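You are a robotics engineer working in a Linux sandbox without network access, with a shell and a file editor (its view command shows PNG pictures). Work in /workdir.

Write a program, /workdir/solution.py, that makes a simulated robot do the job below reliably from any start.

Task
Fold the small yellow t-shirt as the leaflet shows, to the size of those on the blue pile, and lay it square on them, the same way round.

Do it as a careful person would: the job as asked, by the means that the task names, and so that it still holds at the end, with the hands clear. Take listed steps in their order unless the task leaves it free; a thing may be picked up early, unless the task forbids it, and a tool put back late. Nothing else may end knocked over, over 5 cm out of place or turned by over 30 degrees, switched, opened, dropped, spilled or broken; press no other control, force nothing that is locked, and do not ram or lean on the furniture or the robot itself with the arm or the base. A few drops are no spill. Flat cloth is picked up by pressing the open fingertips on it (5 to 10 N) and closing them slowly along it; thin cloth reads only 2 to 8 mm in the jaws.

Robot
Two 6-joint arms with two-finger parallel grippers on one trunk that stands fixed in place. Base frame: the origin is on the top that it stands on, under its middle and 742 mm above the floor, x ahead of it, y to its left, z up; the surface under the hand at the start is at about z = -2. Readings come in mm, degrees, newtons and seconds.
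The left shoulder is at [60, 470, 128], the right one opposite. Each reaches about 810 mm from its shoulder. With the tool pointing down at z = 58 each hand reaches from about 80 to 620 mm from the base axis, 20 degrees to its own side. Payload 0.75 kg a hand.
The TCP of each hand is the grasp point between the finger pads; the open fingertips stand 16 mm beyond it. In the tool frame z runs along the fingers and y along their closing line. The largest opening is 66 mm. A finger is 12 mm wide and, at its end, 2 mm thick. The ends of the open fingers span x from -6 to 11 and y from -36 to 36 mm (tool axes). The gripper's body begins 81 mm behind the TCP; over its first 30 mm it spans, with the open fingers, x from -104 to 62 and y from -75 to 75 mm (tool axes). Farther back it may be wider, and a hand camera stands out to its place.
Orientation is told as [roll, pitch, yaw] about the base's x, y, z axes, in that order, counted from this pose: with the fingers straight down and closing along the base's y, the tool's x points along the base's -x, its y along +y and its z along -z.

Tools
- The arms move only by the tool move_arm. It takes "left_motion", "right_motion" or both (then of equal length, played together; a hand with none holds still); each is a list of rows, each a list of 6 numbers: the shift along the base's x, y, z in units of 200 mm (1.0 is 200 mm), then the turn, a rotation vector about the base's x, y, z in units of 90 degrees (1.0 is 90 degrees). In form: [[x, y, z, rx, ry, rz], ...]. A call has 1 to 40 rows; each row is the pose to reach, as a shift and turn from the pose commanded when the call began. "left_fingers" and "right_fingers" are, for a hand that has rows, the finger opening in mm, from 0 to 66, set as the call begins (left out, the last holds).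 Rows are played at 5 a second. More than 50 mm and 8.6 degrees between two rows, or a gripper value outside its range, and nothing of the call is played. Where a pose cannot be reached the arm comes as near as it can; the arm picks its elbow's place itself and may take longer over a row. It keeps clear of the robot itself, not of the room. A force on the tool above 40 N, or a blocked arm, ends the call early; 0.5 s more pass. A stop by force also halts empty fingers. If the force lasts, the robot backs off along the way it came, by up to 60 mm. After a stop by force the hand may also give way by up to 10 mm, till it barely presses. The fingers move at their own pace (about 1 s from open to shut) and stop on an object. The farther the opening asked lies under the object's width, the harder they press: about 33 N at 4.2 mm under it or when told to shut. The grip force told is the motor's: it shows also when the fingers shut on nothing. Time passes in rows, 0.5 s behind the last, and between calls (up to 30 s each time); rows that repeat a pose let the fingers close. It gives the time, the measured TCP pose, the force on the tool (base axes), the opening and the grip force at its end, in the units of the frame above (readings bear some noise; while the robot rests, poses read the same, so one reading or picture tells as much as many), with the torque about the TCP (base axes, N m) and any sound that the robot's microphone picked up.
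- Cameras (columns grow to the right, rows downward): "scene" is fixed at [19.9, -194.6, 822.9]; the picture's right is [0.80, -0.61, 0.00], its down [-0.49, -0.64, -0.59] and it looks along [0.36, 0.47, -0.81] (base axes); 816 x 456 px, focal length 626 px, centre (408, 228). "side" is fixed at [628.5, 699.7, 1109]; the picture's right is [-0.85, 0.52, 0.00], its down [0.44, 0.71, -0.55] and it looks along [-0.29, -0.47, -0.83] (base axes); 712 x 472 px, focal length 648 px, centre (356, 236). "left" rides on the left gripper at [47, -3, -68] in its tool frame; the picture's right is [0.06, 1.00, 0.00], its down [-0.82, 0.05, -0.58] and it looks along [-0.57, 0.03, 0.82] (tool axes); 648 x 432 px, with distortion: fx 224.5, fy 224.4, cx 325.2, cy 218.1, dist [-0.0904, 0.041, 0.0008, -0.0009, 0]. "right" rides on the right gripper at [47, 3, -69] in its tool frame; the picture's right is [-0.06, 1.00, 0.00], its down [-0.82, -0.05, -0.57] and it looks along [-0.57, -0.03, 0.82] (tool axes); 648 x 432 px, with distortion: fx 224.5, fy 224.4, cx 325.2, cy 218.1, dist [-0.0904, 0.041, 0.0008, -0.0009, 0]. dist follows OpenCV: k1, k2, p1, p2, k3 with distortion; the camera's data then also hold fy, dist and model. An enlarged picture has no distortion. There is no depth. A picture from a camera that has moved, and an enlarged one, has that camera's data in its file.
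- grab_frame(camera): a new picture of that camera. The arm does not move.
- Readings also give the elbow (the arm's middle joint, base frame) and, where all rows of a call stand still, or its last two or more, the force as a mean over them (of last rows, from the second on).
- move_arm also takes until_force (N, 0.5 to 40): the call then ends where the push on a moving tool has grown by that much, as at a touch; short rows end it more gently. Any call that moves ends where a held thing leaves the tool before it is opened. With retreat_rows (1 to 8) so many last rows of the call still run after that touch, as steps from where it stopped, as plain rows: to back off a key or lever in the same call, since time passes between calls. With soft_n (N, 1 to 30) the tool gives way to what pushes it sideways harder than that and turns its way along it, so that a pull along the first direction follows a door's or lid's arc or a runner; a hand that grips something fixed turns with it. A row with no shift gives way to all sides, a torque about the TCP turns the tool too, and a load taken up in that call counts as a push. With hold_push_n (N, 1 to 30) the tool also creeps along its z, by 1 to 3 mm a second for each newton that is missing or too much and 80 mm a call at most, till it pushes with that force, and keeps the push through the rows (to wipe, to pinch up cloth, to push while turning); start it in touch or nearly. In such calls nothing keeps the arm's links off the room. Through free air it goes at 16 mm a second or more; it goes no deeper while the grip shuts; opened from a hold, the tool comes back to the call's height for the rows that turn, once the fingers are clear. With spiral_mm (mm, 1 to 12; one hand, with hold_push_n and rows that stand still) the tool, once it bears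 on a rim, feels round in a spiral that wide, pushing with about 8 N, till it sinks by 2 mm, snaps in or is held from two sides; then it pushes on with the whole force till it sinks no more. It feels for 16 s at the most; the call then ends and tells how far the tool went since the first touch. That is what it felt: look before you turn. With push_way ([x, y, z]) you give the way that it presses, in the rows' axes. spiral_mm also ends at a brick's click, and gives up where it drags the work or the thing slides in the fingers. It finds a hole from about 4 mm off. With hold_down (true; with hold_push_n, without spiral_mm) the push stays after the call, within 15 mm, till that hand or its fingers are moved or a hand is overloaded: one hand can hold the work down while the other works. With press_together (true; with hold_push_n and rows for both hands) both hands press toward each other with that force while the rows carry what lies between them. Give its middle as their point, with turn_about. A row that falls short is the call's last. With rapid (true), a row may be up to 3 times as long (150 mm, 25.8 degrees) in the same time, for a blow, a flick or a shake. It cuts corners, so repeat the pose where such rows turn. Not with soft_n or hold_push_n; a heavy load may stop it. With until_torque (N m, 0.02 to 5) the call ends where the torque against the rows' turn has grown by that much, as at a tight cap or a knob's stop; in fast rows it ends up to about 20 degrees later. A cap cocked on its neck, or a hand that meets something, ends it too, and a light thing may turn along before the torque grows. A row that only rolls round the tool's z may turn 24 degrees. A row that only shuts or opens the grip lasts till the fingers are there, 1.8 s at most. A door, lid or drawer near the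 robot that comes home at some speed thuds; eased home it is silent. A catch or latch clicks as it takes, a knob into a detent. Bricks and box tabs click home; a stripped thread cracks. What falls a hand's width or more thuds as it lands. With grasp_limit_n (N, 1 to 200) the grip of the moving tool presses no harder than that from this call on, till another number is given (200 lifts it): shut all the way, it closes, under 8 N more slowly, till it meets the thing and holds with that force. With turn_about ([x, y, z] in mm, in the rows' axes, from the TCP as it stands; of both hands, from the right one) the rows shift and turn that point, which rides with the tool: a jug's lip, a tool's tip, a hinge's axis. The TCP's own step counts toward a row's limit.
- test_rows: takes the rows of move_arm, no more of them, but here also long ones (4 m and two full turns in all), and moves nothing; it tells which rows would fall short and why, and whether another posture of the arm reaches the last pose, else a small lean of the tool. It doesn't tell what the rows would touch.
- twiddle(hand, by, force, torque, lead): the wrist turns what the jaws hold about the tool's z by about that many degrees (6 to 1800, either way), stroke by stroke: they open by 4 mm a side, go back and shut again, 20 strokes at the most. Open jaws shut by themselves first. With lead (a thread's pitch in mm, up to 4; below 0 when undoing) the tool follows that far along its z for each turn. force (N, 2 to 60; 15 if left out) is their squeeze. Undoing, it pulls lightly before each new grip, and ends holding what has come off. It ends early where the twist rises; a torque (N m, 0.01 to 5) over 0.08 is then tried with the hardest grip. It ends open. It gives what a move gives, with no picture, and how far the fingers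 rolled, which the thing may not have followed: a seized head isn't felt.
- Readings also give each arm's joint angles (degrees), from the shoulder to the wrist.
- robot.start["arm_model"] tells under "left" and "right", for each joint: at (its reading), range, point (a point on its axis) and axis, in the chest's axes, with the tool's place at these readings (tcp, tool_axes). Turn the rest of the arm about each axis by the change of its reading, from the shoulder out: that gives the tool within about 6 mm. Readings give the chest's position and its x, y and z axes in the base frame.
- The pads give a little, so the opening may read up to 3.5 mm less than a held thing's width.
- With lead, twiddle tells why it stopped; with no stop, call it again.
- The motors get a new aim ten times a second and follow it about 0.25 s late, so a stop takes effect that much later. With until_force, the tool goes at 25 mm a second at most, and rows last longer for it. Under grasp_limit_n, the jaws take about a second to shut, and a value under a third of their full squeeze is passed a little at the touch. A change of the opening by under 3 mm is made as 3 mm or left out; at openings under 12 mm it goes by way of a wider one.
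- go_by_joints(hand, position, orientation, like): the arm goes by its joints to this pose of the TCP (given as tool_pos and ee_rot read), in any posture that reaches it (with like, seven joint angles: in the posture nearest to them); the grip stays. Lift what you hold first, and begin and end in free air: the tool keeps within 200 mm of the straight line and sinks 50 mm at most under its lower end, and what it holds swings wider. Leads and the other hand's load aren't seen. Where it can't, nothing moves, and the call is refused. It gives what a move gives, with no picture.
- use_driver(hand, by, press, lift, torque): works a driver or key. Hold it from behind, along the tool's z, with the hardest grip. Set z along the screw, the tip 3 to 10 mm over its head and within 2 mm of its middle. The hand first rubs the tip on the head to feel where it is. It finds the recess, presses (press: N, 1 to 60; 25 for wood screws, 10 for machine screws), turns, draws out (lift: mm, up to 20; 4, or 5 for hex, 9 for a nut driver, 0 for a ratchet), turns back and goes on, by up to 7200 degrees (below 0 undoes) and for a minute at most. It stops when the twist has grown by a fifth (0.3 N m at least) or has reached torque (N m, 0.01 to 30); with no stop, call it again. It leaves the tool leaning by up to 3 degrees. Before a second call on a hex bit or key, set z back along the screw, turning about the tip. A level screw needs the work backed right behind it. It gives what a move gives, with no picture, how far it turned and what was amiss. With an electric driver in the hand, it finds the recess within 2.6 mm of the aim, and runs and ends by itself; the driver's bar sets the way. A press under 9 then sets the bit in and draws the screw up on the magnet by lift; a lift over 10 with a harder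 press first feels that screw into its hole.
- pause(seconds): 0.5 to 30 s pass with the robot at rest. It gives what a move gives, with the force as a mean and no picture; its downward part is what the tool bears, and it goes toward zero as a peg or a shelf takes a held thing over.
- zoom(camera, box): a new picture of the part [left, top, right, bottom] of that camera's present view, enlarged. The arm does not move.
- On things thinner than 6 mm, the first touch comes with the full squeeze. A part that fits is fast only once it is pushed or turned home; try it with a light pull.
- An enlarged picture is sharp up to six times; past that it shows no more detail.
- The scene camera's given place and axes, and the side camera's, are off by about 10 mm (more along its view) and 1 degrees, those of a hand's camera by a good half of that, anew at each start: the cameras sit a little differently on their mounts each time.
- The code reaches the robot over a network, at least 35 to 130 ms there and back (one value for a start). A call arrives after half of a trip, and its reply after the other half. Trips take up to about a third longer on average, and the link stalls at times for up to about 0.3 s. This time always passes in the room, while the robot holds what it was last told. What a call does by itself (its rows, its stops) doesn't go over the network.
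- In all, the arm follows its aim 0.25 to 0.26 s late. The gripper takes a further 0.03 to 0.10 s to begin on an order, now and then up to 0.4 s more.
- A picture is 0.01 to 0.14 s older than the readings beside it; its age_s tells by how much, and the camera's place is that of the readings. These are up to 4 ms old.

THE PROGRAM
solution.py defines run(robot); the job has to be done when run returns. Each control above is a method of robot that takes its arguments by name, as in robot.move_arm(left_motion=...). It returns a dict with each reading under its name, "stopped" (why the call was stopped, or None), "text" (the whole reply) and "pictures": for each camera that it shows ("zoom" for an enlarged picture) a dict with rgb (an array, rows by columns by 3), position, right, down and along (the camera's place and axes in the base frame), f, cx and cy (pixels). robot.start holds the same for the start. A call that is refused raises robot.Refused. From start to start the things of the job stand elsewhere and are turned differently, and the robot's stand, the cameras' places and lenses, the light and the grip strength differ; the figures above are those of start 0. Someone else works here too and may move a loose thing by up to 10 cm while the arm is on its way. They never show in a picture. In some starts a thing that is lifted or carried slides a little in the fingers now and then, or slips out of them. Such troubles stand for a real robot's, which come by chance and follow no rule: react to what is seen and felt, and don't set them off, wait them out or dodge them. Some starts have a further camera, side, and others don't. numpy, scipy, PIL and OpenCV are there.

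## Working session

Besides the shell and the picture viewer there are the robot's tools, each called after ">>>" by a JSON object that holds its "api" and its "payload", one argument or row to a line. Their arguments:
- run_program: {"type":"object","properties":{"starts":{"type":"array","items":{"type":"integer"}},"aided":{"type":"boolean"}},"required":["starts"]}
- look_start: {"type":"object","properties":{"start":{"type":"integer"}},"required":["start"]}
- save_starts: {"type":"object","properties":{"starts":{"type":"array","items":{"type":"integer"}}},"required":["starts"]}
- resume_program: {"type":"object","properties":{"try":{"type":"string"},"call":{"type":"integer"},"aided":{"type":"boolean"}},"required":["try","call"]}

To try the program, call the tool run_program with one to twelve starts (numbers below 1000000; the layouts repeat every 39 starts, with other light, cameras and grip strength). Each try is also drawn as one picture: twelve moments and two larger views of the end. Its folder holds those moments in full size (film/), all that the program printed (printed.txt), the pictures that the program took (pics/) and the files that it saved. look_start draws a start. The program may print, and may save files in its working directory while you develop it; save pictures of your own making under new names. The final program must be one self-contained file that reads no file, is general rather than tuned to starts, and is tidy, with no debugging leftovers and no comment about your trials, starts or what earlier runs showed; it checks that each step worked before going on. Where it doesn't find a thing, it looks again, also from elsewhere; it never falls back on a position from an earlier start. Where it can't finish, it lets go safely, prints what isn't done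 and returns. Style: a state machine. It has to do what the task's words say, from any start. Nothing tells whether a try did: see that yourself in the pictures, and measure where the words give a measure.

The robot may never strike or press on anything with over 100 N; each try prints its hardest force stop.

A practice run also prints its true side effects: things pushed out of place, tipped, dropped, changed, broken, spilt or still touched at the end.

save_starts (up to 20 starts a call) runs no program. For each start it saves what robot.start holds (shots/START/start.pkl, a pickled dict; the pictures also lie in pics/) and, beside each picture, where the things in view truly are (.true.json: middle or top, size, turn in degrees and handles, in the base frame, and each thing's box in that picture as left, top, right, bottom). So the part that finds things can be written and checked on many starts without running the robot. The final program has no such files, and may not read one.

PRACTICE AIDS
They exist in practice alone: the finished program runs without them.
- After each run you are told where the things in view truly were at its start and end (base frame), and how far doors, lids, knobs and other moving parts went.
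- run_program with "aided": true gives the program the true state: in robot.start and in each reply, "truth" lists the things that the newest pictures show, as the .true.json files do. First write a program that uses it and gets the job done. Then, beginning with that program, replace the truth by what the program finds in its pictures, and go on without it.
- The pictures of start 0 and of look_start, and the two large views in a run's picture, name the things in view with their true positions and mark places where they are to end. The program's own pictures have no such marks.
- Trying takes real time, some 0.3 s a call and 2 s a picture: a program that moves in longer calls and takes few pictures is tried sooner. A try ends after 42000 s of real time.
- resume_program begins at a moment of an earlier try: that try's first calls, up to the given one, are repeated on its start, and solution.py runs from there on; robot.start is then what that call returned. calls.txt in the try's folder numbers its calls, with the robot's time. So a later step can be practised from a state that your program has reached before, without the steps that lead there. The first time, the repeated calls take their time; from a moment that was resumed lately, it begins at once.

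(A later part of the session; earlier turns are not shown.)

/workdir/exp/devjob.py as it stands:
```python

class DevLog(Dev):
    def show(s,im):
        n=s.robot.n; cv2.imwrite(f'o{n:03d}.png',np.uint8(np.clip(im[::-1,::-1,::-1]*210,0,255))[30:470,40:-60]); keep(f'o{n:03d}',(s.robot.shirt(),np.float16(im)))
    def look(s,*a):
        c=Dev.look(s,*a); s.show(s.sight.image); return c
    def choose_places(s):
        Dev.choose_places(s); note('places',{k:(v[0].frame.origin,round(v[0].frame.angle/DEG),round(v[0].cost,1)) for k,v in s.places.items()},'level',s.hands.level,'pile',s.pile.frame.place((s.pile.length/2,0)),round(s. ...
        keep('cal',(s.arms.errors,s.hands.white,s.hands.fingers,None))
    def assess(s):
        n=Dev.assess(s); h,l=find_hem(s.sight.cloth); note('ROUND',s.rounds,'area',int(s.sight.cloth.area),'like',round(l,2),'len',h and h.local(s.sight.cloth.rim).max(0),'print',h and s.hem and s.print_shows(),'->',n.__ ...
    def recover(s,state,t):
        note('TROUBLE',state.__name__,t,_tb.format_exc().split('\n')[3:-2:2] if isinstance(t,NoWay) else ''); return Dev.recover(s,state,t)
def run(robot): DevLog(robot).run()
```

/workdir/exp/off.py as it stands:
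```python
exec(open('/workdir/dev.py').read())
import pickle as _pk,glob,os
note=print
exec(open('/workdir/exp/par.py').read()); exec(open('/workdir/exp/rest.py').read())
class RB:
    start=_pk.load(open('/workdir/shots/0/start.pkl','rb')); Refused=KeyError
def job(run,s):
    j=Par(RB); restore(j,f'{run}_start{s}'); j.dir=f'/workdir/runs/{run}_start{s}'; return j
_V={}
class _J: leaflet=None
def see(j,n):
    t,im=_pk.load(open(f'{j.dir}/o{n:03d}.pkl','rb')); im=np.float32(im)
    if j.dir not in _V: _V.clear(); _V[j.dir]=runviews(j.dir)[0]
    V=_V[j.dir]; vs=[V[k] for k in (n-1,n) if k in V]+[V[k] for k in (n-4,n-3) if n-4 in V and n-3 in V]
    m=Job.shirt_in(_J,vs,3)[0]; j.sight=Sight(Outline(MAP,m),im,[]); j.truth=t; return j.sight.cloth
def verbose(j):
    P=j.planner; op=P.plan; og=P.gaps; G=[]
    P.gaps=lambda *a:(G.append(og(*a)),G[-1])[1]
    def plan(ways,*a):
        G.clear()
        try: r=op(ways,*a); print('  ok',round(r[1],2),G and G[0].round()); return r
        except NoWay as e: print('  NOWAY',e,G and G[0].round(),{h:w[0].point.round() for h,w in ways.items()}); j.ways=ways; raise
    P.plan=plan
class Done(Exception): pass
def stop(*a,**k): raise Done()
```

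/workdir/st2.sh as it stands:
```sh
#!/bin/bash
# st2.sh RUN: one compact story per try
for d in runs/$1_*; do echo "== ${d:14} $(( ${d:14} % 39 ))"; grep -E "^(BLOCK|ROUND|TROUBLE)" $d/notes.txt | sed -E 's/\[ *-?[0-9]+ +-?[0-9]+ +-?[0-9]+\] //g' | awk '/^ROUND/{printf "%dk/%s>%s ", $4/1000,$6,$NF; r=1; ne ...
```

```bash
cd /workdir; sed -n 275,640p src/80_job.py
```

```text
                self.watch_pile(views)
                return self.sight.cloth
        raise Trouble("the shirt is not found")

    def shirt_in(self, views, z):
        """The cells of the map that are yellow in all the views that show them well, and those shown."""
        mask, seen = True, False
        for view in views:
            image, clear = view.colours(MAP, z)
            clear &= unit(view.position - at_height(MAP.xy, z))[..., 2] > 0.62
            mask, seen = mask & (is_yellow(image) | ~clear), seen | clear
        if self.leaflet:
            u, v = np.moveaxis(self.leaflet.local(MAP.xy), -1, 0)
            mask &= (u < 70) | (abs(v) > 1.3 * CARD_HALF_WIDTH)
        return grown(ndimage.binary_fill_holes(grown(largest_part(grown(mask & seen, -1)), 7)), -6), seen

    def print_shows(self, below=np.inf):
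        """Whether the print on the chest shows, no farther from the hem than this."""
        inner = grown(self.sight.cloth.mask, -4) & (self.hem.local(MAP.xy)[..., 0] < below)
        foreign = ~is_yellow(self.sight.image) & (self.sight.image[..., 2] > 0.22)
        return grown(inner & foreign, -1).sum() > 25

    def assess(self):
        """Looks at how the shirt lies and chooses the step that opens it further."""
        self.rounds += 1
        if self.rounds > MOST_ROUNDS:
            return self.finish
        begun, tried = bool(self.folded), self.steps_since(self.string_out, self.turn_over, self.fold_side).count
        self.undone, self.folded = "the shirt is not spread out", []
        cloth = self.look()
        self.hem, likeness = find_hem(cloth)
        if self.failures > 1 or tried(self.spread_by_sleeves) > 2:
            return self.string_out
        if self.steps[-1] in (self.spread_by_ends, self.spread_by_sleeves):
            self.hung_square = 94000 < cloth.area < 116000 and likeness > 0.85
        if cloth.area < 85000 and likeness > 0.55 and self.steps[-1] == self.spread_by_ends and not self.failures:
            return self.lay_by_hem
        if begun or cloth.area < 85000 or likeness < 0.75:
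            return self.spread_by_ends if self.far_pairs() and tried(self.spread_by_ends) < 3 else self.string_out
        right_way_round = self.hem.along @ self.pile.frame.along < 0
        if self.print_shows(self.hem.local(cloth.rim)[:, 0].max() - 40) == right_way_round:
            return self.turn_over
        if right_way_round and self.lies_flat():
            return self.assess if self.make_way(need_of_side(self.pile_side(), False), 4.0) else self.fold_side
        if self.steps[-1] != self.lay_by_hem:
            return self.lay_by_hem
        left, right = self.sleeve_tips().values()
        if norm(left.point - right.point) > 2 * HALF_HEM and tried(self.spread_by_sleeves) < 2:
            return self.spread_by_sleeves
        return self.lay_by_hem if tried(self.lay_by_hem) < 2 else self.string_out

    def lies_flat(self):
        """Whether the shirt has its full size and the shoulders lie where they should, as far as the table goes.

        More is asked of a shirt that has not hung square from its cuffs, whose front may be shifted against its back.
        """
        cloth, shoulders = self.sight.cloth, self.hem.place(both_sides(along_polyline(HALF_BODY[1:], 15)))
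        over_edge = np.maximum(0, self.far_edge.local(shoulders)[:, 0])
        return (cloth.area > (130000 if self.hung_square else 136000) - 100 * self.rounds
                and (cloth.depth(shoulders) + over_edge).min() > -25)

    def ground(self, hand, point, reach=8):
        """The height of what cloth lies on around this point: the table, the pile or an arm's foot plate."""
        boxes = [self.planner.things["pile"], *(box for box in ROBOT_PARTS if box.half[2] < 20)]
        return max([self.hands.level[hand], *(box.middle[2] + box.half[2] for box in boxes
                                              if box_distance(box, at_height(point, box.middle[2])) < reach)])

    def on_cloth(self, hand, grasp, strict=1.0, lean=(0.0, 0.0)):
        return Stop(at_height(grasp.point, self.ground(hand, grasp.point)), grasp.ridge, strict, True, lean)

    def pinch(self, paths, opening):
        cloth = self.sight.cloth
        nearest = {hand: cloth.rim[norm(cloth.rim - forward(hand, path[0])[0][:2]).argmin()]
                   for hand, path in paths.items()}
        return self.hands.pinch(paths, opening, {hand: cloth.inward(point)[0] for hand, point in nearest.items()})

    def corner(self, tip):
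        inward = self.sight.cloth.inward(tip)[0]
        inset = min((14, 26, 38), key=lambda inset: self.crowded(tip + inset * inward) + 3 * inset)
        return Grasp(tip + inset * inward, bearing(inward))

    def crowded(self, point, wanted=22):
        room = min(ROOM.sample(np.minimum(self.room.tall, self.room.low), point),
                   *(norm(point - SHOULDER[hand][:2]) - 150 for hand in HANDS))
        return min(200.0, 5 * max(0.0, wanted - room))

    def sleeve_tips(self, upward=-0.2):
        """The outermost corners of the sleeves, lower or upper, by the hand on whose side they lie."""
        cloth, hem = self.sight.cloth, self.hem
        sides = {hand: SIDE[hand] * np.sign(hem.across[1]) for hand in HANDS}
        return {hand: self.corner(cloth.farthest(side * hem.across + upward * hem.along, hem.place((320, side * 200)), 120))
                for hand, side in sides.items()}

    def far_pairs(self):
        """Pairs of sharp corners so far apart that they are ends of the shirt, other than those last held."""
        pairs, corners = [], [(self.corner(tip), share) for tip, share in self.sight.cloth.tips()]
        for (a, share_a), (b, share_b) in itertools.permutations(corners, 2):
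            span, leftness = norm(a.point - b.point), unit(a.point - b.point)[1]
            again = sum(min(norm(a.point - held), norm(b.point - held)) < 70 for held in self.last_held) == 2
            if span > self.least_span and not again and leftness > -0.2:
                cost = 400 * (share_a + share_b) + self.crowded(a.point) + self.crowded(b.point) - span - 20 * leftness
                pairs.append((cost, {"left": a, "right": b}))
        return [pair for _, pair in sorted(pairs, key=lambda found: found[0])]

    def rope_stops(self, hand, start, ridge, place):
        """Lifts the shirt clear from the start and draws it out along the table."""
        side = place.left * SIDE[hand]
        reach = place.frame.place((0, -270 * side)) - SHOULDER[hand][:2]
        too_far = max(0.0, norm(reach) - 615)
        top = at_height(SHOULDER[hand][:2] + reach - too_far * unit(reach), 535)
        end = at_height(min((place.frame.place((0, v * side)) for v in np.linspace(too_far + 265, 200, 12)),
                            key=lambda point: self.crowded(point, 50) // 50), 40)
        self.last_held, self.least_span, self.tail = [], 410, top[:2]
        return [Stop(point, ridge, 0.02) for point in [*between(start, top, 7), top, *between(top, end, 9)]]

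    def hang_from(self, grasps, straight_up=70):
        """Hangs the shirt from the first of these corners in reach and lays it down lengthwise, away from the pile."""
        first = "left" if self.pile.frame.origin[1] < 0 else "right"

        def plan(option):
            grasp, hand, place = option
            down = self.on_cloth(hand, grasp, 0.5)
            rising = between(down.point, down.point + straight_up * UP, straight_up // 70)
            stops = [down, *(Stop(point, grasp.ridge, 0.5) for point in rising),
                     *self.rope_stops(hand, rising[-1], grasp.ridge, place)]
            return self.hands.plan_anew({hand: stops}, 36)[0]

        paths = first_possible(plan, itertools.product(grasps, (first, OTHER[first]), self.places["rope"][:3]))
        self.hands.go(self.pinch(paths, 36), step=70)
        self.hands.let_go(paths)
        return self.assess

    def string_out(self):
        """Takes the corner that sticks out most, or that hung lowest, so that an end of the shirt comes out."""
        cloth = self.sight.cloth
        tips = sorted(cloth.tips(), key=lambda tip: self.crowded(self.corner(tip[0]).point) + (
            -norm(tip[0] - cloth.core()) if self.tail is None else 300 * tip[1] + norm(tip[0] - self.tail)))
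        return self.hang_from([self.corner(tip) for tip, _ in tips[max(0, self.failures - 2):] + tips])

    def turn_over(self):
        """Takes the sleeve next to the pile over to the other side, which turns the shirt face down."""
        self.hang_from([self.sleeve_tips(0.4)["left" if self.pile.frame.origin[1] > 0 else "right"]])
        self.least_span = 320
        return self.assess

    def lay_stops(self, place, ridges, gap, lay):
        """Lowers the hanging shirt so that it trails behind the hands and ends flat at the place."""
        flat = max(24, lay.hang - lay.trail + 20)
        track = [*np.linspace((lay.trail + 50, lay.hang + 50), (38, flat), 10), (8, 9)]
        pairs = [abreast(place.frame.place((u, 0)), leftward(place.left * place.frame.across), gap,
                         self.planner.table + z, ridges, 0.1 if z > 150 else 1.0, lay.lean * place.frame.along * (z < 150))
                 for u, z in track]
        for hand, stop in itertools.chain(*(pair.items() for pair in pairs)):
            stop.point[2] = max(stop.point[2], self.ground(hand, stop.point, 25) + 9)
        return pairs

    def plan_lift(self, grasps, place, gap, lay, lean=(0.0, 0.0)):
        """Plans the whole of picking up two corners, drawing them apart and laying the shirt at the place."""
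        line = grasps["left"].point - grasps["right"].point
        start = np.r_[grasps["right"].point + line / 2, leftward(line), min(gap, norm(line)), 70]
        end = np.r_[place.frame.place((lay.trail + 20, 0)), leftward(place.left * place.frame.across), gap, lay.hang + 50]
        ridges = {hand: grasps[hand].ridge - start[2] for hand in HANDS}
        shares = np.linspace(0, 1, 7)[:, None] ** [1.6, 1.6, 1.3, 1, 0.8]
        stops = [{hand: self.on_cloth(hand, grasps[hand], 1.0, lean) for hand in HANDS}]
        stops += [abreast(x[:2], *x[2:], ridges, 0.1) for x in start + shares * (end - start)]
        stops += self.lay_stops(place, ridges, lay.gap, lay)
        paths = self.hands.plan_anew(by_hand(stops), lay.opening)[0]
        return {hand: path[:9] for hand, path in paths.items()}, ridges, place

    def lay_down(self, place, ridges, gap, lay):
        stops = self.lay_stops(place, ridges, gap, lay)
        self.hands.go(first_possible(lambda first: self.hands.plan_on(by_hand(stops[first:])), range(3)), step=60)
        self.hands.settle({hand: stop.point for hand, stop in stops[-1].items()})
        self.last_held = [self.hands.tips(hand)[:2] for hand in HANDS]
        self.least_span, self.tail = 375, place.frame.place((lay.trail + 100, 0))
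        self.hands.let_go(HANDS)
        return self.assess

    def spread_by_ends(self):
        return self.spread(self.far_pairs()[:4])

    def spread_by_sleeves(self):
        return self.spread([self.sleeve_tips()])

    def spread(self, pairs):
        """Hangs the shirt between the first of these pairs of corners in reach and lays it down broadside."""
        def plan(option):
            grasps, place = option
            return self.plan_lift(grasps, place, min(norm(grasps["left"].point - grasps["right"].point) - 15, 420), SPREAD)

        try:
            paths, ridges, place = first_possible(plan, itertools.product(pairs, self.places["spread"][:8]))
        except NoWay:
            return self.string_out
        paths = self.pinch(paths, SPREAD.opening)
        self.hands.go({hand: [*path[:-1], 0.85 * path[-2] + 0.15 * path[-1]] for hand, path in paths.items()}, step=70)
        self.hands.draw_apart({hand: path[-1] for hand, path in paths.items()})
        return self.lay_down(place, ridges, min(self.hands.gap() + 2, SPREAD.gap), SPREAD)

    def lay_by_hem(self):
        """Hangs the shirt from the hem's corners and lays it flat, the same side up."""
        cloth, hem, grasps = self.sight.cloth, self.hem, {}
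        for hand in HANDS:
            side = SIDE[hand] * np.sign(hem.across[1])
            outward = unit(side * hem.across - hem.along)
            corner = cloth.farthest(outward, hem.place((0, side * HALF_HEM)), 45)
            grasps[hand] = Grasp(corner - 11 * outward, hem.angle + side * np.pi / 4)
        try:
            paths, ridges, place = first_possible(
                lambda place: self.plan_lift(grasps, place, FLAT.gap - 20, FLAT, 0.4 * hem.along), self.places["flat"][:5])
        except NoWay:
            return self.spread_by_sleeves
        paths = self.pinch(paths, FLAT.opening)
        gap = min(self.hands.gap() + 12, FLAT.gap)
        self.hands.go({hand: path[:-1] for hand, path in paths.items()}, step=70)
        return self.lay_down(place, ridges, gap, FLAT)

    # ------------------------------------------------------------ folding

    def arc(self, hand, start, end, fold, ridge, twist=0.0):
        """Stops that take a pinched edge over from start to end, twisting it by so much on the way."""
        half, level = (end - start) / 2, self.hands.level[hand]
        return [Stop(at_height(start + half * (1 - np.cos(angle)),
                               level + fold.height * angle / np.pi + (35 + fold.rise * norm(half)) * np.sin(angle)),
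                     ridge + twist * (1 - np.cos(angle)) / 2, 1.0 + 2 * abs(twist), False,
                     (0.6 * np.cos(angle) - 0.3) * unit(half)) for angle in between(0, np.pi, 8)]

    def share_out(self, points, way, opening):
        """Joint paths for the easiest way to share out these points among the hands."""
        plans = []
        for hands in itertools.permutations(HANDS, len(points)):
            try:
                paths, cost = self.hands.plan_anew({hand: way(hand, point) for hand, point in zip(hands, points)}, opening)
            except NoWay:
                continue
            plans.append((cost, {hand: paths[hand] for hand in hands}))
        if not plans:
            raise NoWay("the hands cannot get at the shirt where it lies")
        return min(plans, key=lambda plan: plan[0])[1]

    def plan_fold(self, moves, way, fold):
        ridge = bearing(normal(way))
        paths = self.share_out(moves, lambda hand, move: [
            self.on_cloth(hand, Grasp(move.start, ridge), move.strict),
            *self.arc(hand, move.start, move.end, fold, ridge)], fold.opening)
        return paths, dict(zip(paths, moves))

    def fold_over(self, options, way, fold):
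        """Folds the cloth that way by the first of these sets of moves that is in reach.

        A sleeve comes farther with an outstretched arm and with a thick pinch, so the hand then stops sooner.
        One that is pinched askew does not turn over: it is swung round to lie lengthwise, and simply let go.
        """
        hands = self.hands
        paths, moves = first_possible(lambda moves: self.plan_fold(moves, way, fold), options)
        self.pinch(paths, fold.opening)
        skews = {hand: wrap(2 * (hands.ridge(hand) - bearing(normal(way)))) / 2 for hand in moves}
        arcs, askew = {}, [hand for hand in moves if moves[hand].sleeve and abs(skews[hand]) > 40 * DEG]
        for hand, move in moves.items():
            miss, skew = hands.tips(hand)[:2] - move.start, skews[hand] * (hand in askew)
            reach, thickness = norm(move.start - SHOULDER[hand][:2]), min(self.arms.opening(hand), 5)
            sooner = 30 if skew else move.sleeve * (0.09 * (reach - 450) + 9 * (thickness - 3))
            end = move.end + miss - (2 * (miss @ way) + sooner) * way + 22 * skew * normal(way)
            arcs[hand] = self.arc(hand, move.start + miss, end, fold._replace(height=26) if skew else fold,
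                                  hands.ridge(hand), -skew)
        hands.go(hands.plan_on(arcs), step=35)
        hands.settle({hand: stops[-1].point for hand, stops in arcs.items()})
        hands.let_uncurl([hand for hand in paths if hand not in askew], fold.release, way)
        if askew:
            hands.let_go(askew)

    def draw(self, now, goal, low, high):
        """Draws what lies between these corners of a frame to the goal, pressed at two places of its leading edge."""
        middle = (low + high) / 2
        way = unit(now.local(goal.place(middle)) - middle)
        rim = along_polyline([low, (high[0], low[1]), high, (low[0], high[1]), low], 4)
        ahead, aside = (rim - middle) @ way, (rim - middle) @ normal(way)
        frames = [Frame(x[:2], x[2]) for x in np.linspace(
            [*now.place(middle), now.angle], [*goal.place(middle), now.angle + wrap(goal.angle - now.angle)], 4)]

        track = np.stack([frame.place(rim - middle) for frame in frames], 1)
        ahead -= 8 * (short_of(35, self.room.low, track) + short_of(30, self.room.tall, track))

        def plan(back):
            spots = [rim[np.argmax(ahead - 4 * abs(aside - side * max(64, 0.76 * aside.max())))] - middle - back * way
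                     for side in (1, -1)]
            return self.share_out(spots, lambda hand, spot: [
                self.on_cloth(hand, Grasp(frame.place(spot + k * np.sign(spot @ normal(way)) * normal(way)),
                                          frame.angle + bearing(way)), 0.2) for k, frame in enumerate(frames)], 36)

        self.hands.drag(first_possible(plan, (0, 35)), 36)

    def could_fold(self, frame, need):
        """Whether the hands could go from where they pinch to where they let go with the shirt at this frame."""
        with contextlib.suppress(NoWay):
            for starts, ends in zip(need.pairs, need.ends):
                self.plan_fold(list(map(Move, frame.place(starts), frame.place(ends))), frame.along, HEM_FOLD)
            return True
        return False

    def make_way(self, need, worth=0.7):
        """Draws the shirt to where the next step has more room, if there is such a place."""
        for goal in self.room.better(self.hem, need, worth if self.could_fold(self.hem, need) else -np.inf)[:6]:
            with contextlib.suppress(NoWay):
                if self.could_fold(goal, need):
                    self.draw(self.hem, goal, need.body.min(0) + (25, 28), need.body.max(0) - (50, 28))
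                    self.hem = goal
                    return True
        return False

    def pile_side(self):
        return np.sign(self.hem.local(self.pile.frame.origin)[1])

    def cuff(self, side):
        """Where to pinch the sleeve's end, clear of the things around it."""
        cloth = self.sight.cloth
        u, v = self.hem.local(cloth.rim).T
        room = ROOM.sample(np.minimum(self.room.tall, self.room.low + 10), cloth.rim)
        return cloth.inside(cloth.rim[np.argmax(side * v - 0.2 * abs(u - 335)
                                                - 1.5 * np.maximum(0, 22 - room))], 10)

    def neck(self, frame):
        """How far to the side of this frame, which lies at the hem, the neck is; None if its notch does not show."""
        aside, likeness = find_neck(self.sight.cloth, frame)
        return aside if likeness > 0.72 and self.overhang() < 25 else None

    def overhang(self):
        """How far the collar reaches beyond the table's edge."""
        return self.far_edge.local(self.hem.place((SHIRT_LENGTH, 0)))[0]

    def middle_line(self):
        """Where across the hem's frame the strip is to have its middle, near the hem and at the sleeves.

        The first crease is laid a little farther in, since it rolls outward when the shirt is drawn along.
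        """
        if not self.folded:
            return -2 * self.pile_side(), (self.neck(self.hem) or 0.0) - 8 * self.pile_side()
        side = self.folded[0]
        u, v = self.hem.local(self.sight.cloth.rim).T
        return [side * np.clip((side * v)[abs(u - at) < 15].max(initial=0) - self.pile.width / 2 + less, -25, 25)
                for at, less in ((50, 4), (335, 1))]

    def fold_side(self):
        """Folds one side in by the hem's corner and the cuff, beginning with the side next to the pile."""
        self.undone = "the sides are not folded in"
        cloth, hem = self.sight.cloth, self.hem
        side = -self.folded[0] if self.folded else self.pile_side()
        low, high = self.middle_line()

        def over(point, middle, upward, share):
            u, v = hem.local(point)
            return point, hem.place((u + upward, middle + side * share * self.pile.width - (v - middle) / 2))

        corner = Move(*over(cloth.inside(hem.place((28, side * HALF_HEM)), 8), low, -4, 0.79), strict=20)
        cuffs = [Move(*over(point, high, 10, 0.63), sleeve=True)
                 for point in np.linspace(self.cuff(side), hem.place((335, side * 150)), 4)]
        self.fold_over([[cuff, corner] for cuff in cuffs], -side * hem.across, SIDE_FOLD)
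        self.folded.append(side)
        return self.check_side

    def find_folded(self):
        """Finds the shirt's frame anew from its creases and its straight edges."""
        cloth = self.look(7)
        rim = [along_polyline([(0, -60), (0, 60)], 12)]
        for side in (1, -1):
            v, end = (self.pile.width / 2, 380) if side in self.folded else (HALF_HEM + 3, 220)
```

```bash
cd /workdir; python3 fin.py 031; python3 /tmp/folds2.py 031; cat fin.py; cat /tmp/folds2.py
```

```text
1682 229 take_off c [-21  -3  15] corners [-108  -84] [ 88 -82] [66 93] [-104   77] hem [66 46] [ 64 -34] neck [77 -2  7] top 42.0
1684 276 take_off c [-15  -4  14] corners [-105  -90] [ 90 -78] [77 94] [-109   67] hem [84 34] [ 69 -33] neck [82 13 17] top 40.0
1690 162 take_off c [-13  -9  14] corners [-102  -98] [ 95 -86] [85 88] [-111   56] hem [99 49] [ 79 -13] neck [90 -4 10] top 36.0
1699 226 take_off c [ 1 -7 14] corners [-90 -94] [ 99 -91] [94 90] [-99  70] hem [71 23] [ 98 -12] neck [ 98 -18  20] top 38.0
1704 225 take_off c [-13   0  12] corners [-116  -77] [  87 -102] [99 85] [-98 101] hem [90 38] [ 88 -47] neck [ 87 -25   7] top 37.0
1708 230 take_off c [-9 -2 14] corners [-102  -87] [  94 -101] [84 94] [-103   84] hem [81 46] [ 99 -44] neck [ 96 -35  13] top 40.0
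1 1678/102 R(  6 134 j  2)>(  7  56 j  2 z19) w3.6 L(298 233 j-12)>(318  -9 j-12 z16) w2.6 tip 235 corner 143>  8 slid -9 -15 [79 79 80 82 83]
1 1680/108 L( 15 144 j  0)>( 11  52 j  0 z18) w3.1 R(315 209 j  0)>(328 -16 j  0 z13) w2.2 tip 227 corner 143> 25 slid -13  0 [81 81 82 85 88]
1 1682/120 L(  3 153 j  0)>(  0  47 j  0 z16) w2.4 R(321 184 j  0)>(330   5 j 14 z13) w3.6 tip 153 corner 135>  6 slid -26 -6 [69 69 67 68 72]
1 1684/136 L( 20 153 j -1)>( 14  72 j -1 z23) w2.4 R(322 230 j -1)>(325 -27 j -2 z16) w2.0 tip 240 corner 164> 26 slid -13 -6 [89 85 79 80 84]
1 1685/128 L( 34 140 j  0)>( 33  55 j  0 z17) w2.9 R(338 224 j-29)>(352 -34 j-28 z17) w2.2 tip 242 corner 145> 14 slid -21 -3 [66 67 68 74 76]
1 1690/ 87 R( 10 131 j  4)>( 10  54 j 19 z17) w2.8 L(309 243 j  4)>(338 -24 j  4 z17) w2.4 tip 245 corner 142>-15 slid -15 -12 [52 63 67 70 77]
1 1692/106 L( 12 153 j  0)>( 10  61 j  0 z19) w2.4 R(320 222 j  1)>(335 -24 j  0 z13) w2.4 tip 228 corner 143> 33 slid -20  1 [88 88 86 90 93]
1 1699/124 L( 14 150 j  0)>( 13  58 j  0 z12) w2.3 R(319 175 j  0)>(330  21 j  0 z12) w3.8 tip 190 corner 139> 21 slid -17 -9 [79 79 76 77 75]
1 1704/125 L( 28 137 j  0)>( 26  48 j  1 z15) w3.4 R(337 178 j  1)>(351  14 j 15 z16) w3.4 tip 172 corner 138>  8 slid -16 -11 [64 66 67 67 70]
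1 1708/133 L( 17 143 j  0)>( 12  61 j -1 z18) w3.1 R(320 192 j 28)>(326   8 j 43 z13) w3.5 tip 222 corner 150>  7 slid -10 -6 [73 75 70 65 64]
1 1715/ 99 L(  6 154 j  0)>(  5  52 j  1 z16) w2.2 R(322 190 j  1)>(338   8 j 15 z14) w3.2 tip 186 corner 151> 30 slid -14 -2 [89 87 86 88 94]
2 1678/121 L( 11 154 j -1)>(  5  73 j -1 z16) w2.3 R(306 238 j-46)>(293  25 j -1 z19) w3.0 tip 248 corner 167> 44 slid -11 -14 [96 93 88 83 80]
2 1680/140 L( 20 149 j -1)>( 14  69 j -1 z17) w2.2 R(306 199 j-61)>(289  32 j -1 z25) w4.4 tip 230 corner 155> 30 slid -15 -5 [94 85 79 77 78]
2 1682/142 L( 24 161 j -1)>( 20  86 j  0 z16) w2.0 R(314 235 j-46)>(302  45 j  0 z19) w3.2 tip 252 corner 159> 62 slid -15 -5 [107 107 103 101 100]
2 1684/167 L( 22 142 j  0)>( 19  59 j  0 z16) w2.2 R(307 199 j-59)>(298  39 j  1 z22) w3.6 tip 234 corner 152> 16 slid -20 -4 [78 77 77 79 83]
2 1685/154 L( 25 154 j -2)>( 19  86 j -2 z17) w3.4 R(319 180 j-61)>(302  60 j -1 z20) w3.6 tip 212 corner 162> 42 slid -19  1 [ 85  87  79 100  74]
2 1690/110 L( 35 168 j -5)>( 26 114 j -5 z17) w3.5 R(297 230 j-50)>(273  45 j -5 z17) w2.8 tip 213 corner 187> 82 slid -13 -11 [121 107  93  82  80]
2 1692/138 L( 36 142 j -1)>( 31  68 j -1 z17) w2.4 R(325 185 j-61)>(308  43 j -1 z16) w3.4 tip 224 corner 154> 48 slid -12 -13 [90 86 88 83 82]
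2 1699/154 L( 14 150 j  0)>( 12  71 j  1 z18) w2.9 R(309 246 j-59)>(299  32 j  0 z12) w3.1 tip 247 corner 164>  8 slid -16 -6 [81 84 89 93 96]
2 1704/151 L( 36 159 j -1)>( 31  84 j -1 z17) w3.4 R(323 236 j-61)>(306  37 j -1 z25) w3.6 tip 250 corner 177> 64 slid -17 -5 [100 100  92  90  91]
2 1708/161 L( 24 147 j  0)>( 20  83 j  0 z15) w2.4 R(294 194 j-60)>(282  63 j  0 z20) w3.1 tip 178 corner 164> 59 slid -11 -10 [ 96  93  90  92 101]
2 1715/126 L( 14 146 j  0)>( 13  55 j  0 z17) w3.0 R(281 216 j-74)>(264  21 j  0 z17) w4.5 tip 200 corner 157>  0 slid -14 -6 [69 70 69 70 75]
# fin.py RUN : true measures of the laid shirt against the top blue shirt
import sys,glob,pickle,numpy as np
np.set_printoptions(precision=0,suppress=True,linewidth=200)
for d in sorted(glob.glob(f'runs/{sys.argv[1]}_start*')):
  L=pickle.load(open(d+'/log.pkl','rb')); y=b=None; ns=[]
  for l in open(d+'/notes.txt'):
    if l[0]=='#': n=int(l.split()[0][1:])
    if l.startswith('BLOCK laid') and l.split()[-1] in('finish','take_off'): ns.append((n,l.split()[-1]))
  for n,what in ns:
    for nm,kw,o in L[:n]:
        for t in o.get('truth') or []:
            if 'yellow' in t['name']: y=t
            if 'blue' in t['name'] and t['centre'][2]>17: b=t
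    a=np.radians(b['yaw']+90); R=np.array([[np.cos(a),np.sin(a),0],[-np.sin(a),np.cos(a),0],[0,0,1]]); c=np.r_[b['centre'][:2],b['foot_top_z'][1]]
    f=lambda p:np.int_(np.round((np.array(p)-c)@R.T))
    if abs(f(y['centre'])).max()>60: continue
    C=f(y['corners']); C=C[np.argsort(np.arctan2(C[:,1],C[:,0]))]
    print(d[14:],n,what,'c',f(y['centre']),'corners',*C[:,:2],'hem',*f(y['own_corners'][:2])[:,:2],'neck',f(y['neck']),'top',y['top_z']-c[2])
# folds.py RUN..: for each side fold: grips in the true frame, and the half widths that came of it
exec(open('/workdir/exp/off.py').read())
def edge(c,F,side,us):
    u,v=F.local(c.rim).T
    return np.array([(side*v[abs(u-x)<8]).max(initial=0) for x in us])
def frame(c,t,angle,side,half):
    """through the neck, and half from the edge opposite to side at the hem"""
    F=Frame(t['neck'][:2],angle)
    for _ in range(4): F=Frame(F.origin,F.angle+side*(edge(c,F,-side,[-360])[0]-half)/360)
    return Frame(F.place((-415,0)),F.angle)
US=(45,130,220,300,370); rows=[]; D=[]
for run in sys.argv[1:]:
  for d in sorted(glob.glob(f'runs/{run}_*')):
    L=pickle.load(open(d+'/log.pkl','rb'))
    if not os.path.exists(d+'/cal.pkl'): continue
    e=pickle.load(open(d+'/cal.pkl','rb'))[0]; ns=sorted(int(f[-7:-4]) for f in glob.glob(d+'/o*.pkl')); n=0; fl=[]
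    for l in open(d+'/notes.txt'):
        if l[0]=='#': n=int(l.split()[0][1:])
        if l.startswith('ROUND') and 'fold_side' in l: fl.append(n)
    class j: dir=d
    for f in fl:
        k=ns.index(f); done=0; half=158
        for a,b in zip(ns[k:k+5],ns[k+1:k+6]):
            c0=see(j,a); t0=j.truth; c1=see(j,b); t1=j.truth; P=[]
            for nm,kw,o in L[a:b]:
                if nm=='move_arm' and all(o[h+'_gripper_width']<12 for h in HANDS): P.append([forward(h,inverse(h,*read_pose(o,h))+e[h][:6]) for h in HANDS]); w=[o[h+'_gripper_width'] for h in HANDS]
            if not P or done==2: continue
            ang=bearing(np.array(t0['neck'][:2])-np.mean(t0['own_corners'][:2],0)[:2]); side=np.sign(Frame(t0['neck'][:2],ang).local([p for p,A in P[0]])[:,1].sum())
            F=frame(c0,t0,ang,side,half); G=frame(c1,t1,F.angle,side,half); o=np.argsort([F.local(p)[0] for p,A in P[0]])
            jaw=lambda A:int(side*wrap(2*(bearing(A[:,1])-F.angle-np.pi/2))/2/DEG)
            r=edge(c1,G,side,US); half=edge(c1,G,side,[55])[0]; done+=1
            tx=' '.join('%s(%3d %3d j%3d)>(%3d %3d j%3d z%2d) w%.1f'%('LR'[i],*(F.local(P[0][i][0])*[1,side]),jaw(P[0][i][1]),*(F.local(P[-1][i][0])*[1,side]),jaw(P[-1][i][1]),P[-1][i][0][2]-P[0][i][0][2],w[i]) for i in o)
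            cor=[(X.local(t['own_corners'][:2])*[1,side]) for X,t in((F,t0),(G,t1))]; i=cor[0][:,1].argmax(); sl=(F.local(t0['own_corners'][2:])*[1,side]); 
            D.append(dict(a=a,b=b,G=(G.origin,G.angle),side=side,tip0=sl[sl[:,1].argmax()],tip1=(G.local(t1['own_corners'][2:])*[1,side])[sl[:,1].argmax()],run=run,s=d[-4:],done=done,mir=F.along[0]>0,r=r,slid=(-side*F.local(G.origin)[1],-side*F.local(t1['neck'])[1]),H=[dict(h=i,g=F.local(P[0][i][0])*[1,side],l=F.local(P[-1][i][0])*[1,side],j=jaw(P[0][i][1]),z=P[-1][i][0][2]-P[0][i][0][2],reach=norm(P[0][i][0][:2]-SHOULDER[HANDS[i]][:2]),tow=-side*F.across@unit(SHOULDER[HANDS[i]][:2]-P[0][i][0][:2]),lean=-side*F.across@P[-1][i][1][:2,2],lean0=-side*F.across@P[0][i][1][:2,2],l1=F.local(P[1][i][0])*[1,side],z1=P[1][i][0][2]-P[0][i][0][2],w=w[i]) for i in o]))
            rows.append((done,'%d %s/%3d %s tip %3d corner %3d>%3d slid %2d %2d'%(done,d[-4:],a,tx,sl[:,1].max(),cor[0][i,1],cor[1][i,1],-side*F.local(G.origin)[1],-side*F.local(t1['neck'])[1]),np.int_(r)))
for r in sorted(rows,key=lambda r:r[0]): print(*r[1:])
pickle.dump(D,open('/tmp/folds.pkl','wb'))
```

```bash
cd /workdir; ls runs | cut -c1-3 | sort | uniq -c; ./st2.sh 030; python3 fin.py 030; python3 /tmp/folds2.py 030
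```

```text
      1 003
      8 004
     12 005
     12 006
     12 007
      2 008
      6 009
     12 010
      1 011
      1 012
      1 013
     12 014
      1 015
     12 016
      1 017
      1 018
      1 019
     12 020
     12 021
     12 022
     12 023
     12 024
     12 025
     12 026
     12 027
     12 028
     12 029
     12 031./st2.sh: line 3: % 39 : arithmetic syntax error: operand expected (error token is "% 39 ")
```

```bash
cd /workdir; cat /tmp/q17.py; cat om.py; cat exp/e16.py; cat mk.sh; for d in runs/031_*; do echo $d; grep -B1 -E "^BLOCK laid" $d/notes.txt | grep '^#' | tail -1; done
```

```text
import sys,cv2,numpy as np,glob
ims=[]
for a in sys.argv[1:]:
    r,s,n=a.split('/'); f=glob.glob(f'/workdir/runs/{r}_start{s}/c{int(n):03d}_*.png')[0]; im=cv2.imread(f)
    h=cv2.cvtColor(im,cv2.COLOR_BGR2HSV); m=(h[...,0]>12)&(h[...,0]<35)&(h[...,1]>110); y,x=np.median(np.argwhere(m),0).astype(int)
    y=max(y,95); x+=8; c=cv2.resize(im[y-95:y+95,x-95:x+95],(425,425),interpolation=cv2.INTER_CUBIC); cv2.putText(c,a,(3,14),0,.5,(0,0,255)); ims.append(c)
while len(ims)%4: ims.append(ims[0]*0)
cv2.imwrite('/workdir/v/a.png',np.vstack([np.hstack(ims[i:i+4]) for i in range(0,len(ims),4)]))
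# om.py RUN COLS W start/n,n ... : mosaics
import sys,cv2,numpy as np,os,glob
run,cols,W=sys.argv[1],int(sys.argv[2]),int(sys.argv[3]); ims=[]
for a in sys.argv[4:]:
    s,ns=a.split('/'); d=f'runs/{run}_start{s}'; have=sorted(int(f.split('/o')[-1][:-4]) for f in glob.glob(d+'/o[0-9]*.png'))
    ns=[n for n in have if int(ns.split('-')[0])<=n<=int(ns.split('-')[1])] if '-' in ns else map(int,ns.split(','))
    for n in ns:
        im=cv2.imread(f'{d}/o{n:03d}.png'); im=cv2.resize(im,(W,W*440//620),interpolation=cv2.INTER_AREA); cv2.putText(im,f'{s}/{n}',(2,12),0,.45,(0,0,255),1); ims.append(im)
while len(ims)%cols: ims.append(ims[0]*0)
cv2.imwrite(os.environ.get('O','v/a.png'),np.vstack([np.hstack(ims[i:i+cols]) for i in range(0,len(ims),cols)]))
class Dev(Par):
    CAP=300
    def assess(s):
        if s.arms.reply['time']>s.CAP: s.look(); return s.finish
        return Par.assess(s)
    def take_off(s): return None
    def finish(s): return None
#!/bin/sh
cat src/[0-9]*.py exp/par.py exp/rest.py exp/$1.py exp/devjob.py exp/devtail.py > solution.py
runs/031_start1677
runs/031_start1678
runs/031_start1680
runs/031_start1682
runs/031_start1684
runs/031_start1685
runs/031_start1690
runs/031_start1692
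runs/031_start1699
runs/031_start1704
runs/031_start1708
runs/031_start1715
```

```bash
cd /workdir; for r in 028 027; do ./st2.sh $r | grep -E "==|packet|laid" | awk '/^==/{if(l)print l; printf "%s ",$0; l=""; next} /packet/{printf "%s | ", $0; next} {l=$0} END{print l}'; done; python3 fin.py 028; python3 /tmp/folds2.py 028 | grep '^2'
```

```text
== 1599 0    packet [323 158] 175.5 [230 192   3   9] assess | == 1604 5    packet [336 -12] 175.3 [234 172   3   3] carry_to_pile |    laid [0 0] -1.3 [211 176   5   8] collar -4 [49] finish
== 1614 15    packet [330 151] 175.9 [241 185   2   7] carry_to_pile |    packet [338 145] 171.5 [243 177   6   5] carry_to_pile |    laid [10 -9] 3.9 [205 173   1  15] collar 32 [71] take_off
== 1615 16    packet [202 -27] -22.2 [225 180   4   4] carry_to_pile |    laid [ 0 -3] 1.8 [213 189   2   4] collar 4 [43] finish
== 1618 19    packet [326 136] 169.5 [238 166   3   6] carry_to_pile |    packet [331 123] 161.6 [238 177   2   4] carry_to_pile |    laid [4 1] -1.7 [219 178   2   3] collar -10 [55] finish
== 1620 21    packet [334 104] 175.7 [232 165   2   5] carry_to_pile |    packet [330 111] 171.3 [228 162   2   3] carry_to_pile |    laid [ 0 39] -15.2 [230 152   6  26] collar 26 [71] take_off
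== 1627 28    packet [331 105] 170.1 [241 173   1   4] carry_to_pile |    packet [326 116] 165.3 [236 178   7   3] carry_to_pile |    laid [4 6] -1.5 [212 180   4   6] collar 0 [47] finish
== 1630 31    packet [314 146] -178.4 [225 178   4   3] carry_to_pile |    laid [ 1 -1] 1.2 [210 186   2   8] collar 4 [47] finish
== 1632 33    packet [324 114] 176.6 [226 175   4   6] carry_to_pile |    laid [ 3 -6] 1.3 [207 185   2   6] collar 12 [43] finish
== 1633 34    packet [169 -81] -9.1 [239 184  11   9] carry_to_pile |    packet [222 -93] -1.5 [209 181   3   4] assess |    packet [185 -57] -14.7 [237 176   2  10] carry_to_pile |    laid [ 14 112] -41.7 [269 155  16  39] collar 18 [65] take_off
== 1634 35    packet [317 121] 175.8 [229 173   3   2] carry_to_pile |    laid [ 3 -3] 3.3 [208 175   5   8] collar -8 [44] finish
== 1635 36    packet [335 -37] 171.6 [241 181   4   4] carry_to_pile |    laid [ 0 -6] 1.5 [213 184   3   8] collar 4 [47] finish
== 1567 7    packet [315 177] -177.2 [222 182   2   2] carry_to_pile |    packet [326 174] -173.9 [233 183   2   5] carry_to_pile |    laid [-1  1] -0.7 [218 192   2   5] collar 12 [40] finish
== 1569 9    packet [176 -26] -27.3 [219 167   4   4] carry_to_pile |    laid [-1 -3] -1.9 [212 171   2   7] collar 18 [47] finish
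== 1574 14    packet [329  -5] 177.2 [230 175   5   4] carry_to_pile |    laid [ 3 -4] -0.3 [215 177   3   5] collar 0 [43] finish
== 1575 15    packet [318 156] 176.2 [227 184  14   5] assess | == 1585 25    packet [329 110] 172.4 [232 176   4   4] carry_to_pile |    laid [-1 -2] 1.3 [214 187   3   8] collar 2 [44] finish
== 1588 28    packet [327 136] 176.9 [232 180   3   7] carry_to_pile |    laid [16  2] -2.4 [205 197   8   8] collar 22 [60] take_off
== 1591 31 == 1592 32    packet [327 108] 174.4 [224 178   2   3] carry_to_pile |    laid [0 0] 0.3 [214 188   3  12] collar 14 [42] finish
== 1593 33    packet [327 105] 167.1 [240 181   4   3] carry_to_pile |    packet [315 125] 177.0 [231 175   3   8] carry_to_pile | == 1594 34    packet [ 221 -100] -2.4 [227 179   6  12] carry_to_pile |    laid [ 0 -6] 0.5 [216 186   4   9] collar 32 [50] take_off
== 1595 35    packet [325 100] 171.2 [235 170   5  15] carry_to_pile |    packet [331  39] -172.8 [233 170   3   7] carry_to_pile |    laid [ 1 -2] -3.3 [215 167   2   3] collar -4 [45] take_off
== 1597 37    packet [244 -19] -2.3 [232 180   2   4] carry_to_pile |    laid [ 1 -3] 2.8 [214 174   2   3] collar -2 [41] finish
1604 200 finish c [-15   3  15] corners [-114  -71] [ 73 -87] [87 83] [-100   84] hem [86 34] [ 71 -19] neck [ 84 -18   5] top 40.0
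1614 216 take_off c [-16  -6  13] corners [-112  -98] [ 96 -88] [60 95] [-121   65] hem [72 52] [ 72 -35] neck [ 55 -29  34] top 45.0
1614 686 take_off c [ 3 -3 15] corners [-93 -92] [ 85 -79] [93 81] [-85  75] hem [96 29] [ 74 -61] neck [ 55 -13  28] top 62.0
1615 235 finish c [-16  -4  13] corners [-109  -95] [102 -70] [70 95] [-109   84] hem [91 56] [ 86 -21] neck [86 15 15] top 34.0
1618 190 take_off c [-15  -9  14] corners [-111  -79] [ 82 -93] [78 72] [-115   64] hem [85 30] [ 53 -62] neck [ 87 -19   7] top 40.0
1618 360 finish c [-5 -5 14] corners [-98 -95] [ 98 -89] [78 86] [-97  76] hem [82 17] [ 83 -19] neck [ 55 -29  39] top 47.0
1620 221 take_off c [-7  2 14] corners [-111  -74] [ 79 -82] [85 95] [-95  82] hem [90 33] [ 80 -29] neck [94  7  7] top 38.0
1620 558 take_off c [-18  17  26] corners [-89 -48] [ 84 -86] [88 57] [-90  96] hem [81 14] [ 3 74] neck [ 86 -21  11] top 63.0
1627 224 take_off c [-6  5 16] corners [-96 -81] [ 87 -78] [90 87] [-86  92] hem [81 46] [65 -8] neck [74 10  6] top 48.0
1627 444 finish c [-15   6  14] corners [-109  -69] [ 79 -79] [82 91] [-107   95] hem [84 27] [ 59 -63] neck [90  2  3] top 40.0
1630 268 finish c [-9  3 14] corners [-104  -81] [103 -86] [99 87] [-107   82] hem [94 30] [ 92 -16] neck [89 15  8] top 41.0
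1632 201 finish c [-7  0 12] corners [-100  -92] [ 98 -91] [97 88] [-106   82] hem [87 70] [ 98 -31] neck [88  9  7] top 35.0
1633 174 take_off c [-17  34  16] corners [ 92 -87] [89 65] [-29 163] [-119   19] hem [ 67 108] [  6 106] neck [59  0 32] top 57.0
1633 618 take_off c [-20  36  15] corners [ 83 -88] [ 93 -79] [-51 178] [-117   46] hem [79 64] [-71 175] neck [45 -8 40] top 60.0
1634 224 finish c [-3  2 12] corners [-102  -75] [100 -79] [ 92 101] [-100   80] hem [98 48] [ 80 -14] neck [91 -3  6] top 36.0
1635 205 finish c [-10  -7  13] corners [-99 -94] [100 -78] [79 95] [-115   66] hem [77 50] [ 81 -33] neck [88 10  1] top 39.0
2 1599/122 L(  2  62 j -9)>(220 277 j-67 z13) w2.0 R(420  37 j 82)>(430 -139 j-50 z 1) w3.1 tip -58 corner  64>406 slid 139 139 [  0 296 414 296 160]
2 1599/436 L( 30 141 j  2)>( 29  54 j  2 z18) w2.7 R(309 208 j-58)>(326  72 j-57 z23) w3.7 tip 238 corner 149> 38 slid -9 -4 [ 91  95  95 101 106]
2 1604/125 L( 13 144 j  1)>( 11  59 j  1 z17) w2.2 R(307 244 j-44)>(321  52 j-44 z21) w2.6 tip 248 corner 162> 14 slid -11 -15 [76 83 85 88 90]
2 1614/137 L( 30 135 j  0)>( 26  59 j  1 z16) w2.3 R(320 199 j-59)>(331  64 j-58 z20) w4.6 tip 208 corner 138> 38 slid -5 -3 [90 93 94 93 95]
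2 1614/623 L( 34 148 j -2)>( 27  67 j -1 z17) w3.7 R(331 182 j-62)>(336  66 j-62 z19) w3.9 tip 188 corner 169> 24 slid -12 -9 [87 89 85 85 85]
2 1615/148 L( 36 160 j-61)>( 27  55 j-61 z20) w3.4 R(336 230 j -1)>(337 -34 j -1 z12) w3.6 tip 233 corner 161> 51 slid  0 -19 [66 76 78 78 86]
2 1618/101 L( 11 153 j -2)>(  5 102 j -2 z17) w2.5 R(307 246 j-48)>(309  58 j-47 z23) w2.4 tip 243 corner 170> 62 slid -15 -15 [99 94 93 96 93]
2 1618/301 L( 15 152 j  0)>( 13  57 j-14 z19) w2.6 R(318 233 j-59)>(330  52 j-58 z25) w2.8 tip 240 corner 167>  0 slid -22 -3 [73 79 84 90 97]
2 1620/128 L( 30 145 j -1)>( 25  87 j -1 z17) w2.4 R(289 204 j-30)>(296  32 j-31 z14) w2.6 tip 164 corner 152> 36 slid -9 11 [93 87 75 68 68]
2 1620/496 L( 38 159 j -1)>( 33  87 j-16 z17) w2.4 R(307 224 j-30)>(314  41 j-31 z13) w2.2 tip 196 corner 164> 43 slid -17 -17 [94 91 84 83 81]
2 1627/157 L( 24 145 j  0)>( 20  76 j  0 z17) w2.2 R(314 247 j-59)>(325  55 j-59 z16) w2.6 tip 248 corner 142> 33 slid -13 -13 [83 86 90 92 93]
2 1627/366 L( 20 144 j  0)>( 17  66 j  0 z20) w2.9 R(327 197 j-44)>(339  67 j-44 z17) w2.6 tip 177 corner 151> 18 slid -20 -11 [80 81 83 85 81]
2 1630/150 L( 34 146 j -3)>( 26  71 j -3 z17) w2.2 R(318 168 j-62)>(320  65 j-62 z22) w3.7 tip 218 corner 162> 44 slid -25 -5 [ 93  85  84 103  80]
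2 1632/131 L( 24 146 j  0)>( 20  63 j-15 z16) w2.3 R(318 242 j-45)>(326  41 j-45 z16) w2.7 tip 245 corner 149> 25 slid -17 -22 [84 87 81 83 84]
2 1633/117 L( 32 130 j-45)>( 30  79 j-30 z18) w3.4 R(316 182 j  0)>(323   7 j -1 z16) w3.0 tip 182 corner 122> 87 slid 16 -27 [78 80 78 74 72]
2 1633/403 L( 21 146 j-56)>( 23  62 j-71 z19) w2.5 R(293 205 j  3)>(312  20 j  2 z12) w2.4 tip 190 corner 140> 51 slid -2 33 [ 72  81  84  92 104]
2 1633/571 L( 29 158 j-60)>( 24  67 j-75 z21) w3.2 R(321 231 j  0)>(328  -8 j  0 z14) w2.8 tip 237 corner 149> 44 slid -10 -17 [65 70 79 84 90]
2 1634/127 L( 19 152 j  0)>( 13  91 j  0 z16) w2.4 R(314 240 j-45)>(321  69 j-45 z24) w2.4 tip 247 corner 149> 45 slid -18 -14 [104 100  97  97  98]
2 1635/124 L( 23 150 j -3)>( 18  87 j -3 z16) w4.3 R(310 244 j-48)>(307  44 j-48 z20) w2.9 tip 248 corner 164> 59 slid -12 -14 [101 102  99  96  94]
```

```bash
cd /workdir; for d in runs/031_*; do awk -v d=${d:14} '/^#/{n=substr($1,2)} /^BLOCK laid/{l=n} END{if(l)printf "031/%s/%s ", d,l}' $d/notes.txt; done > /tmp/args; cat /tmp/args; python3 /tmp/q17.py $(cat /tmp/args)
```

```text
031/1678/185 031/1680/244 031/1682/229 031/1684/276 031/1690/162 031/1692/221 031/1699/226 031/1704/225 031/1708/230 031/1715/189 
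```

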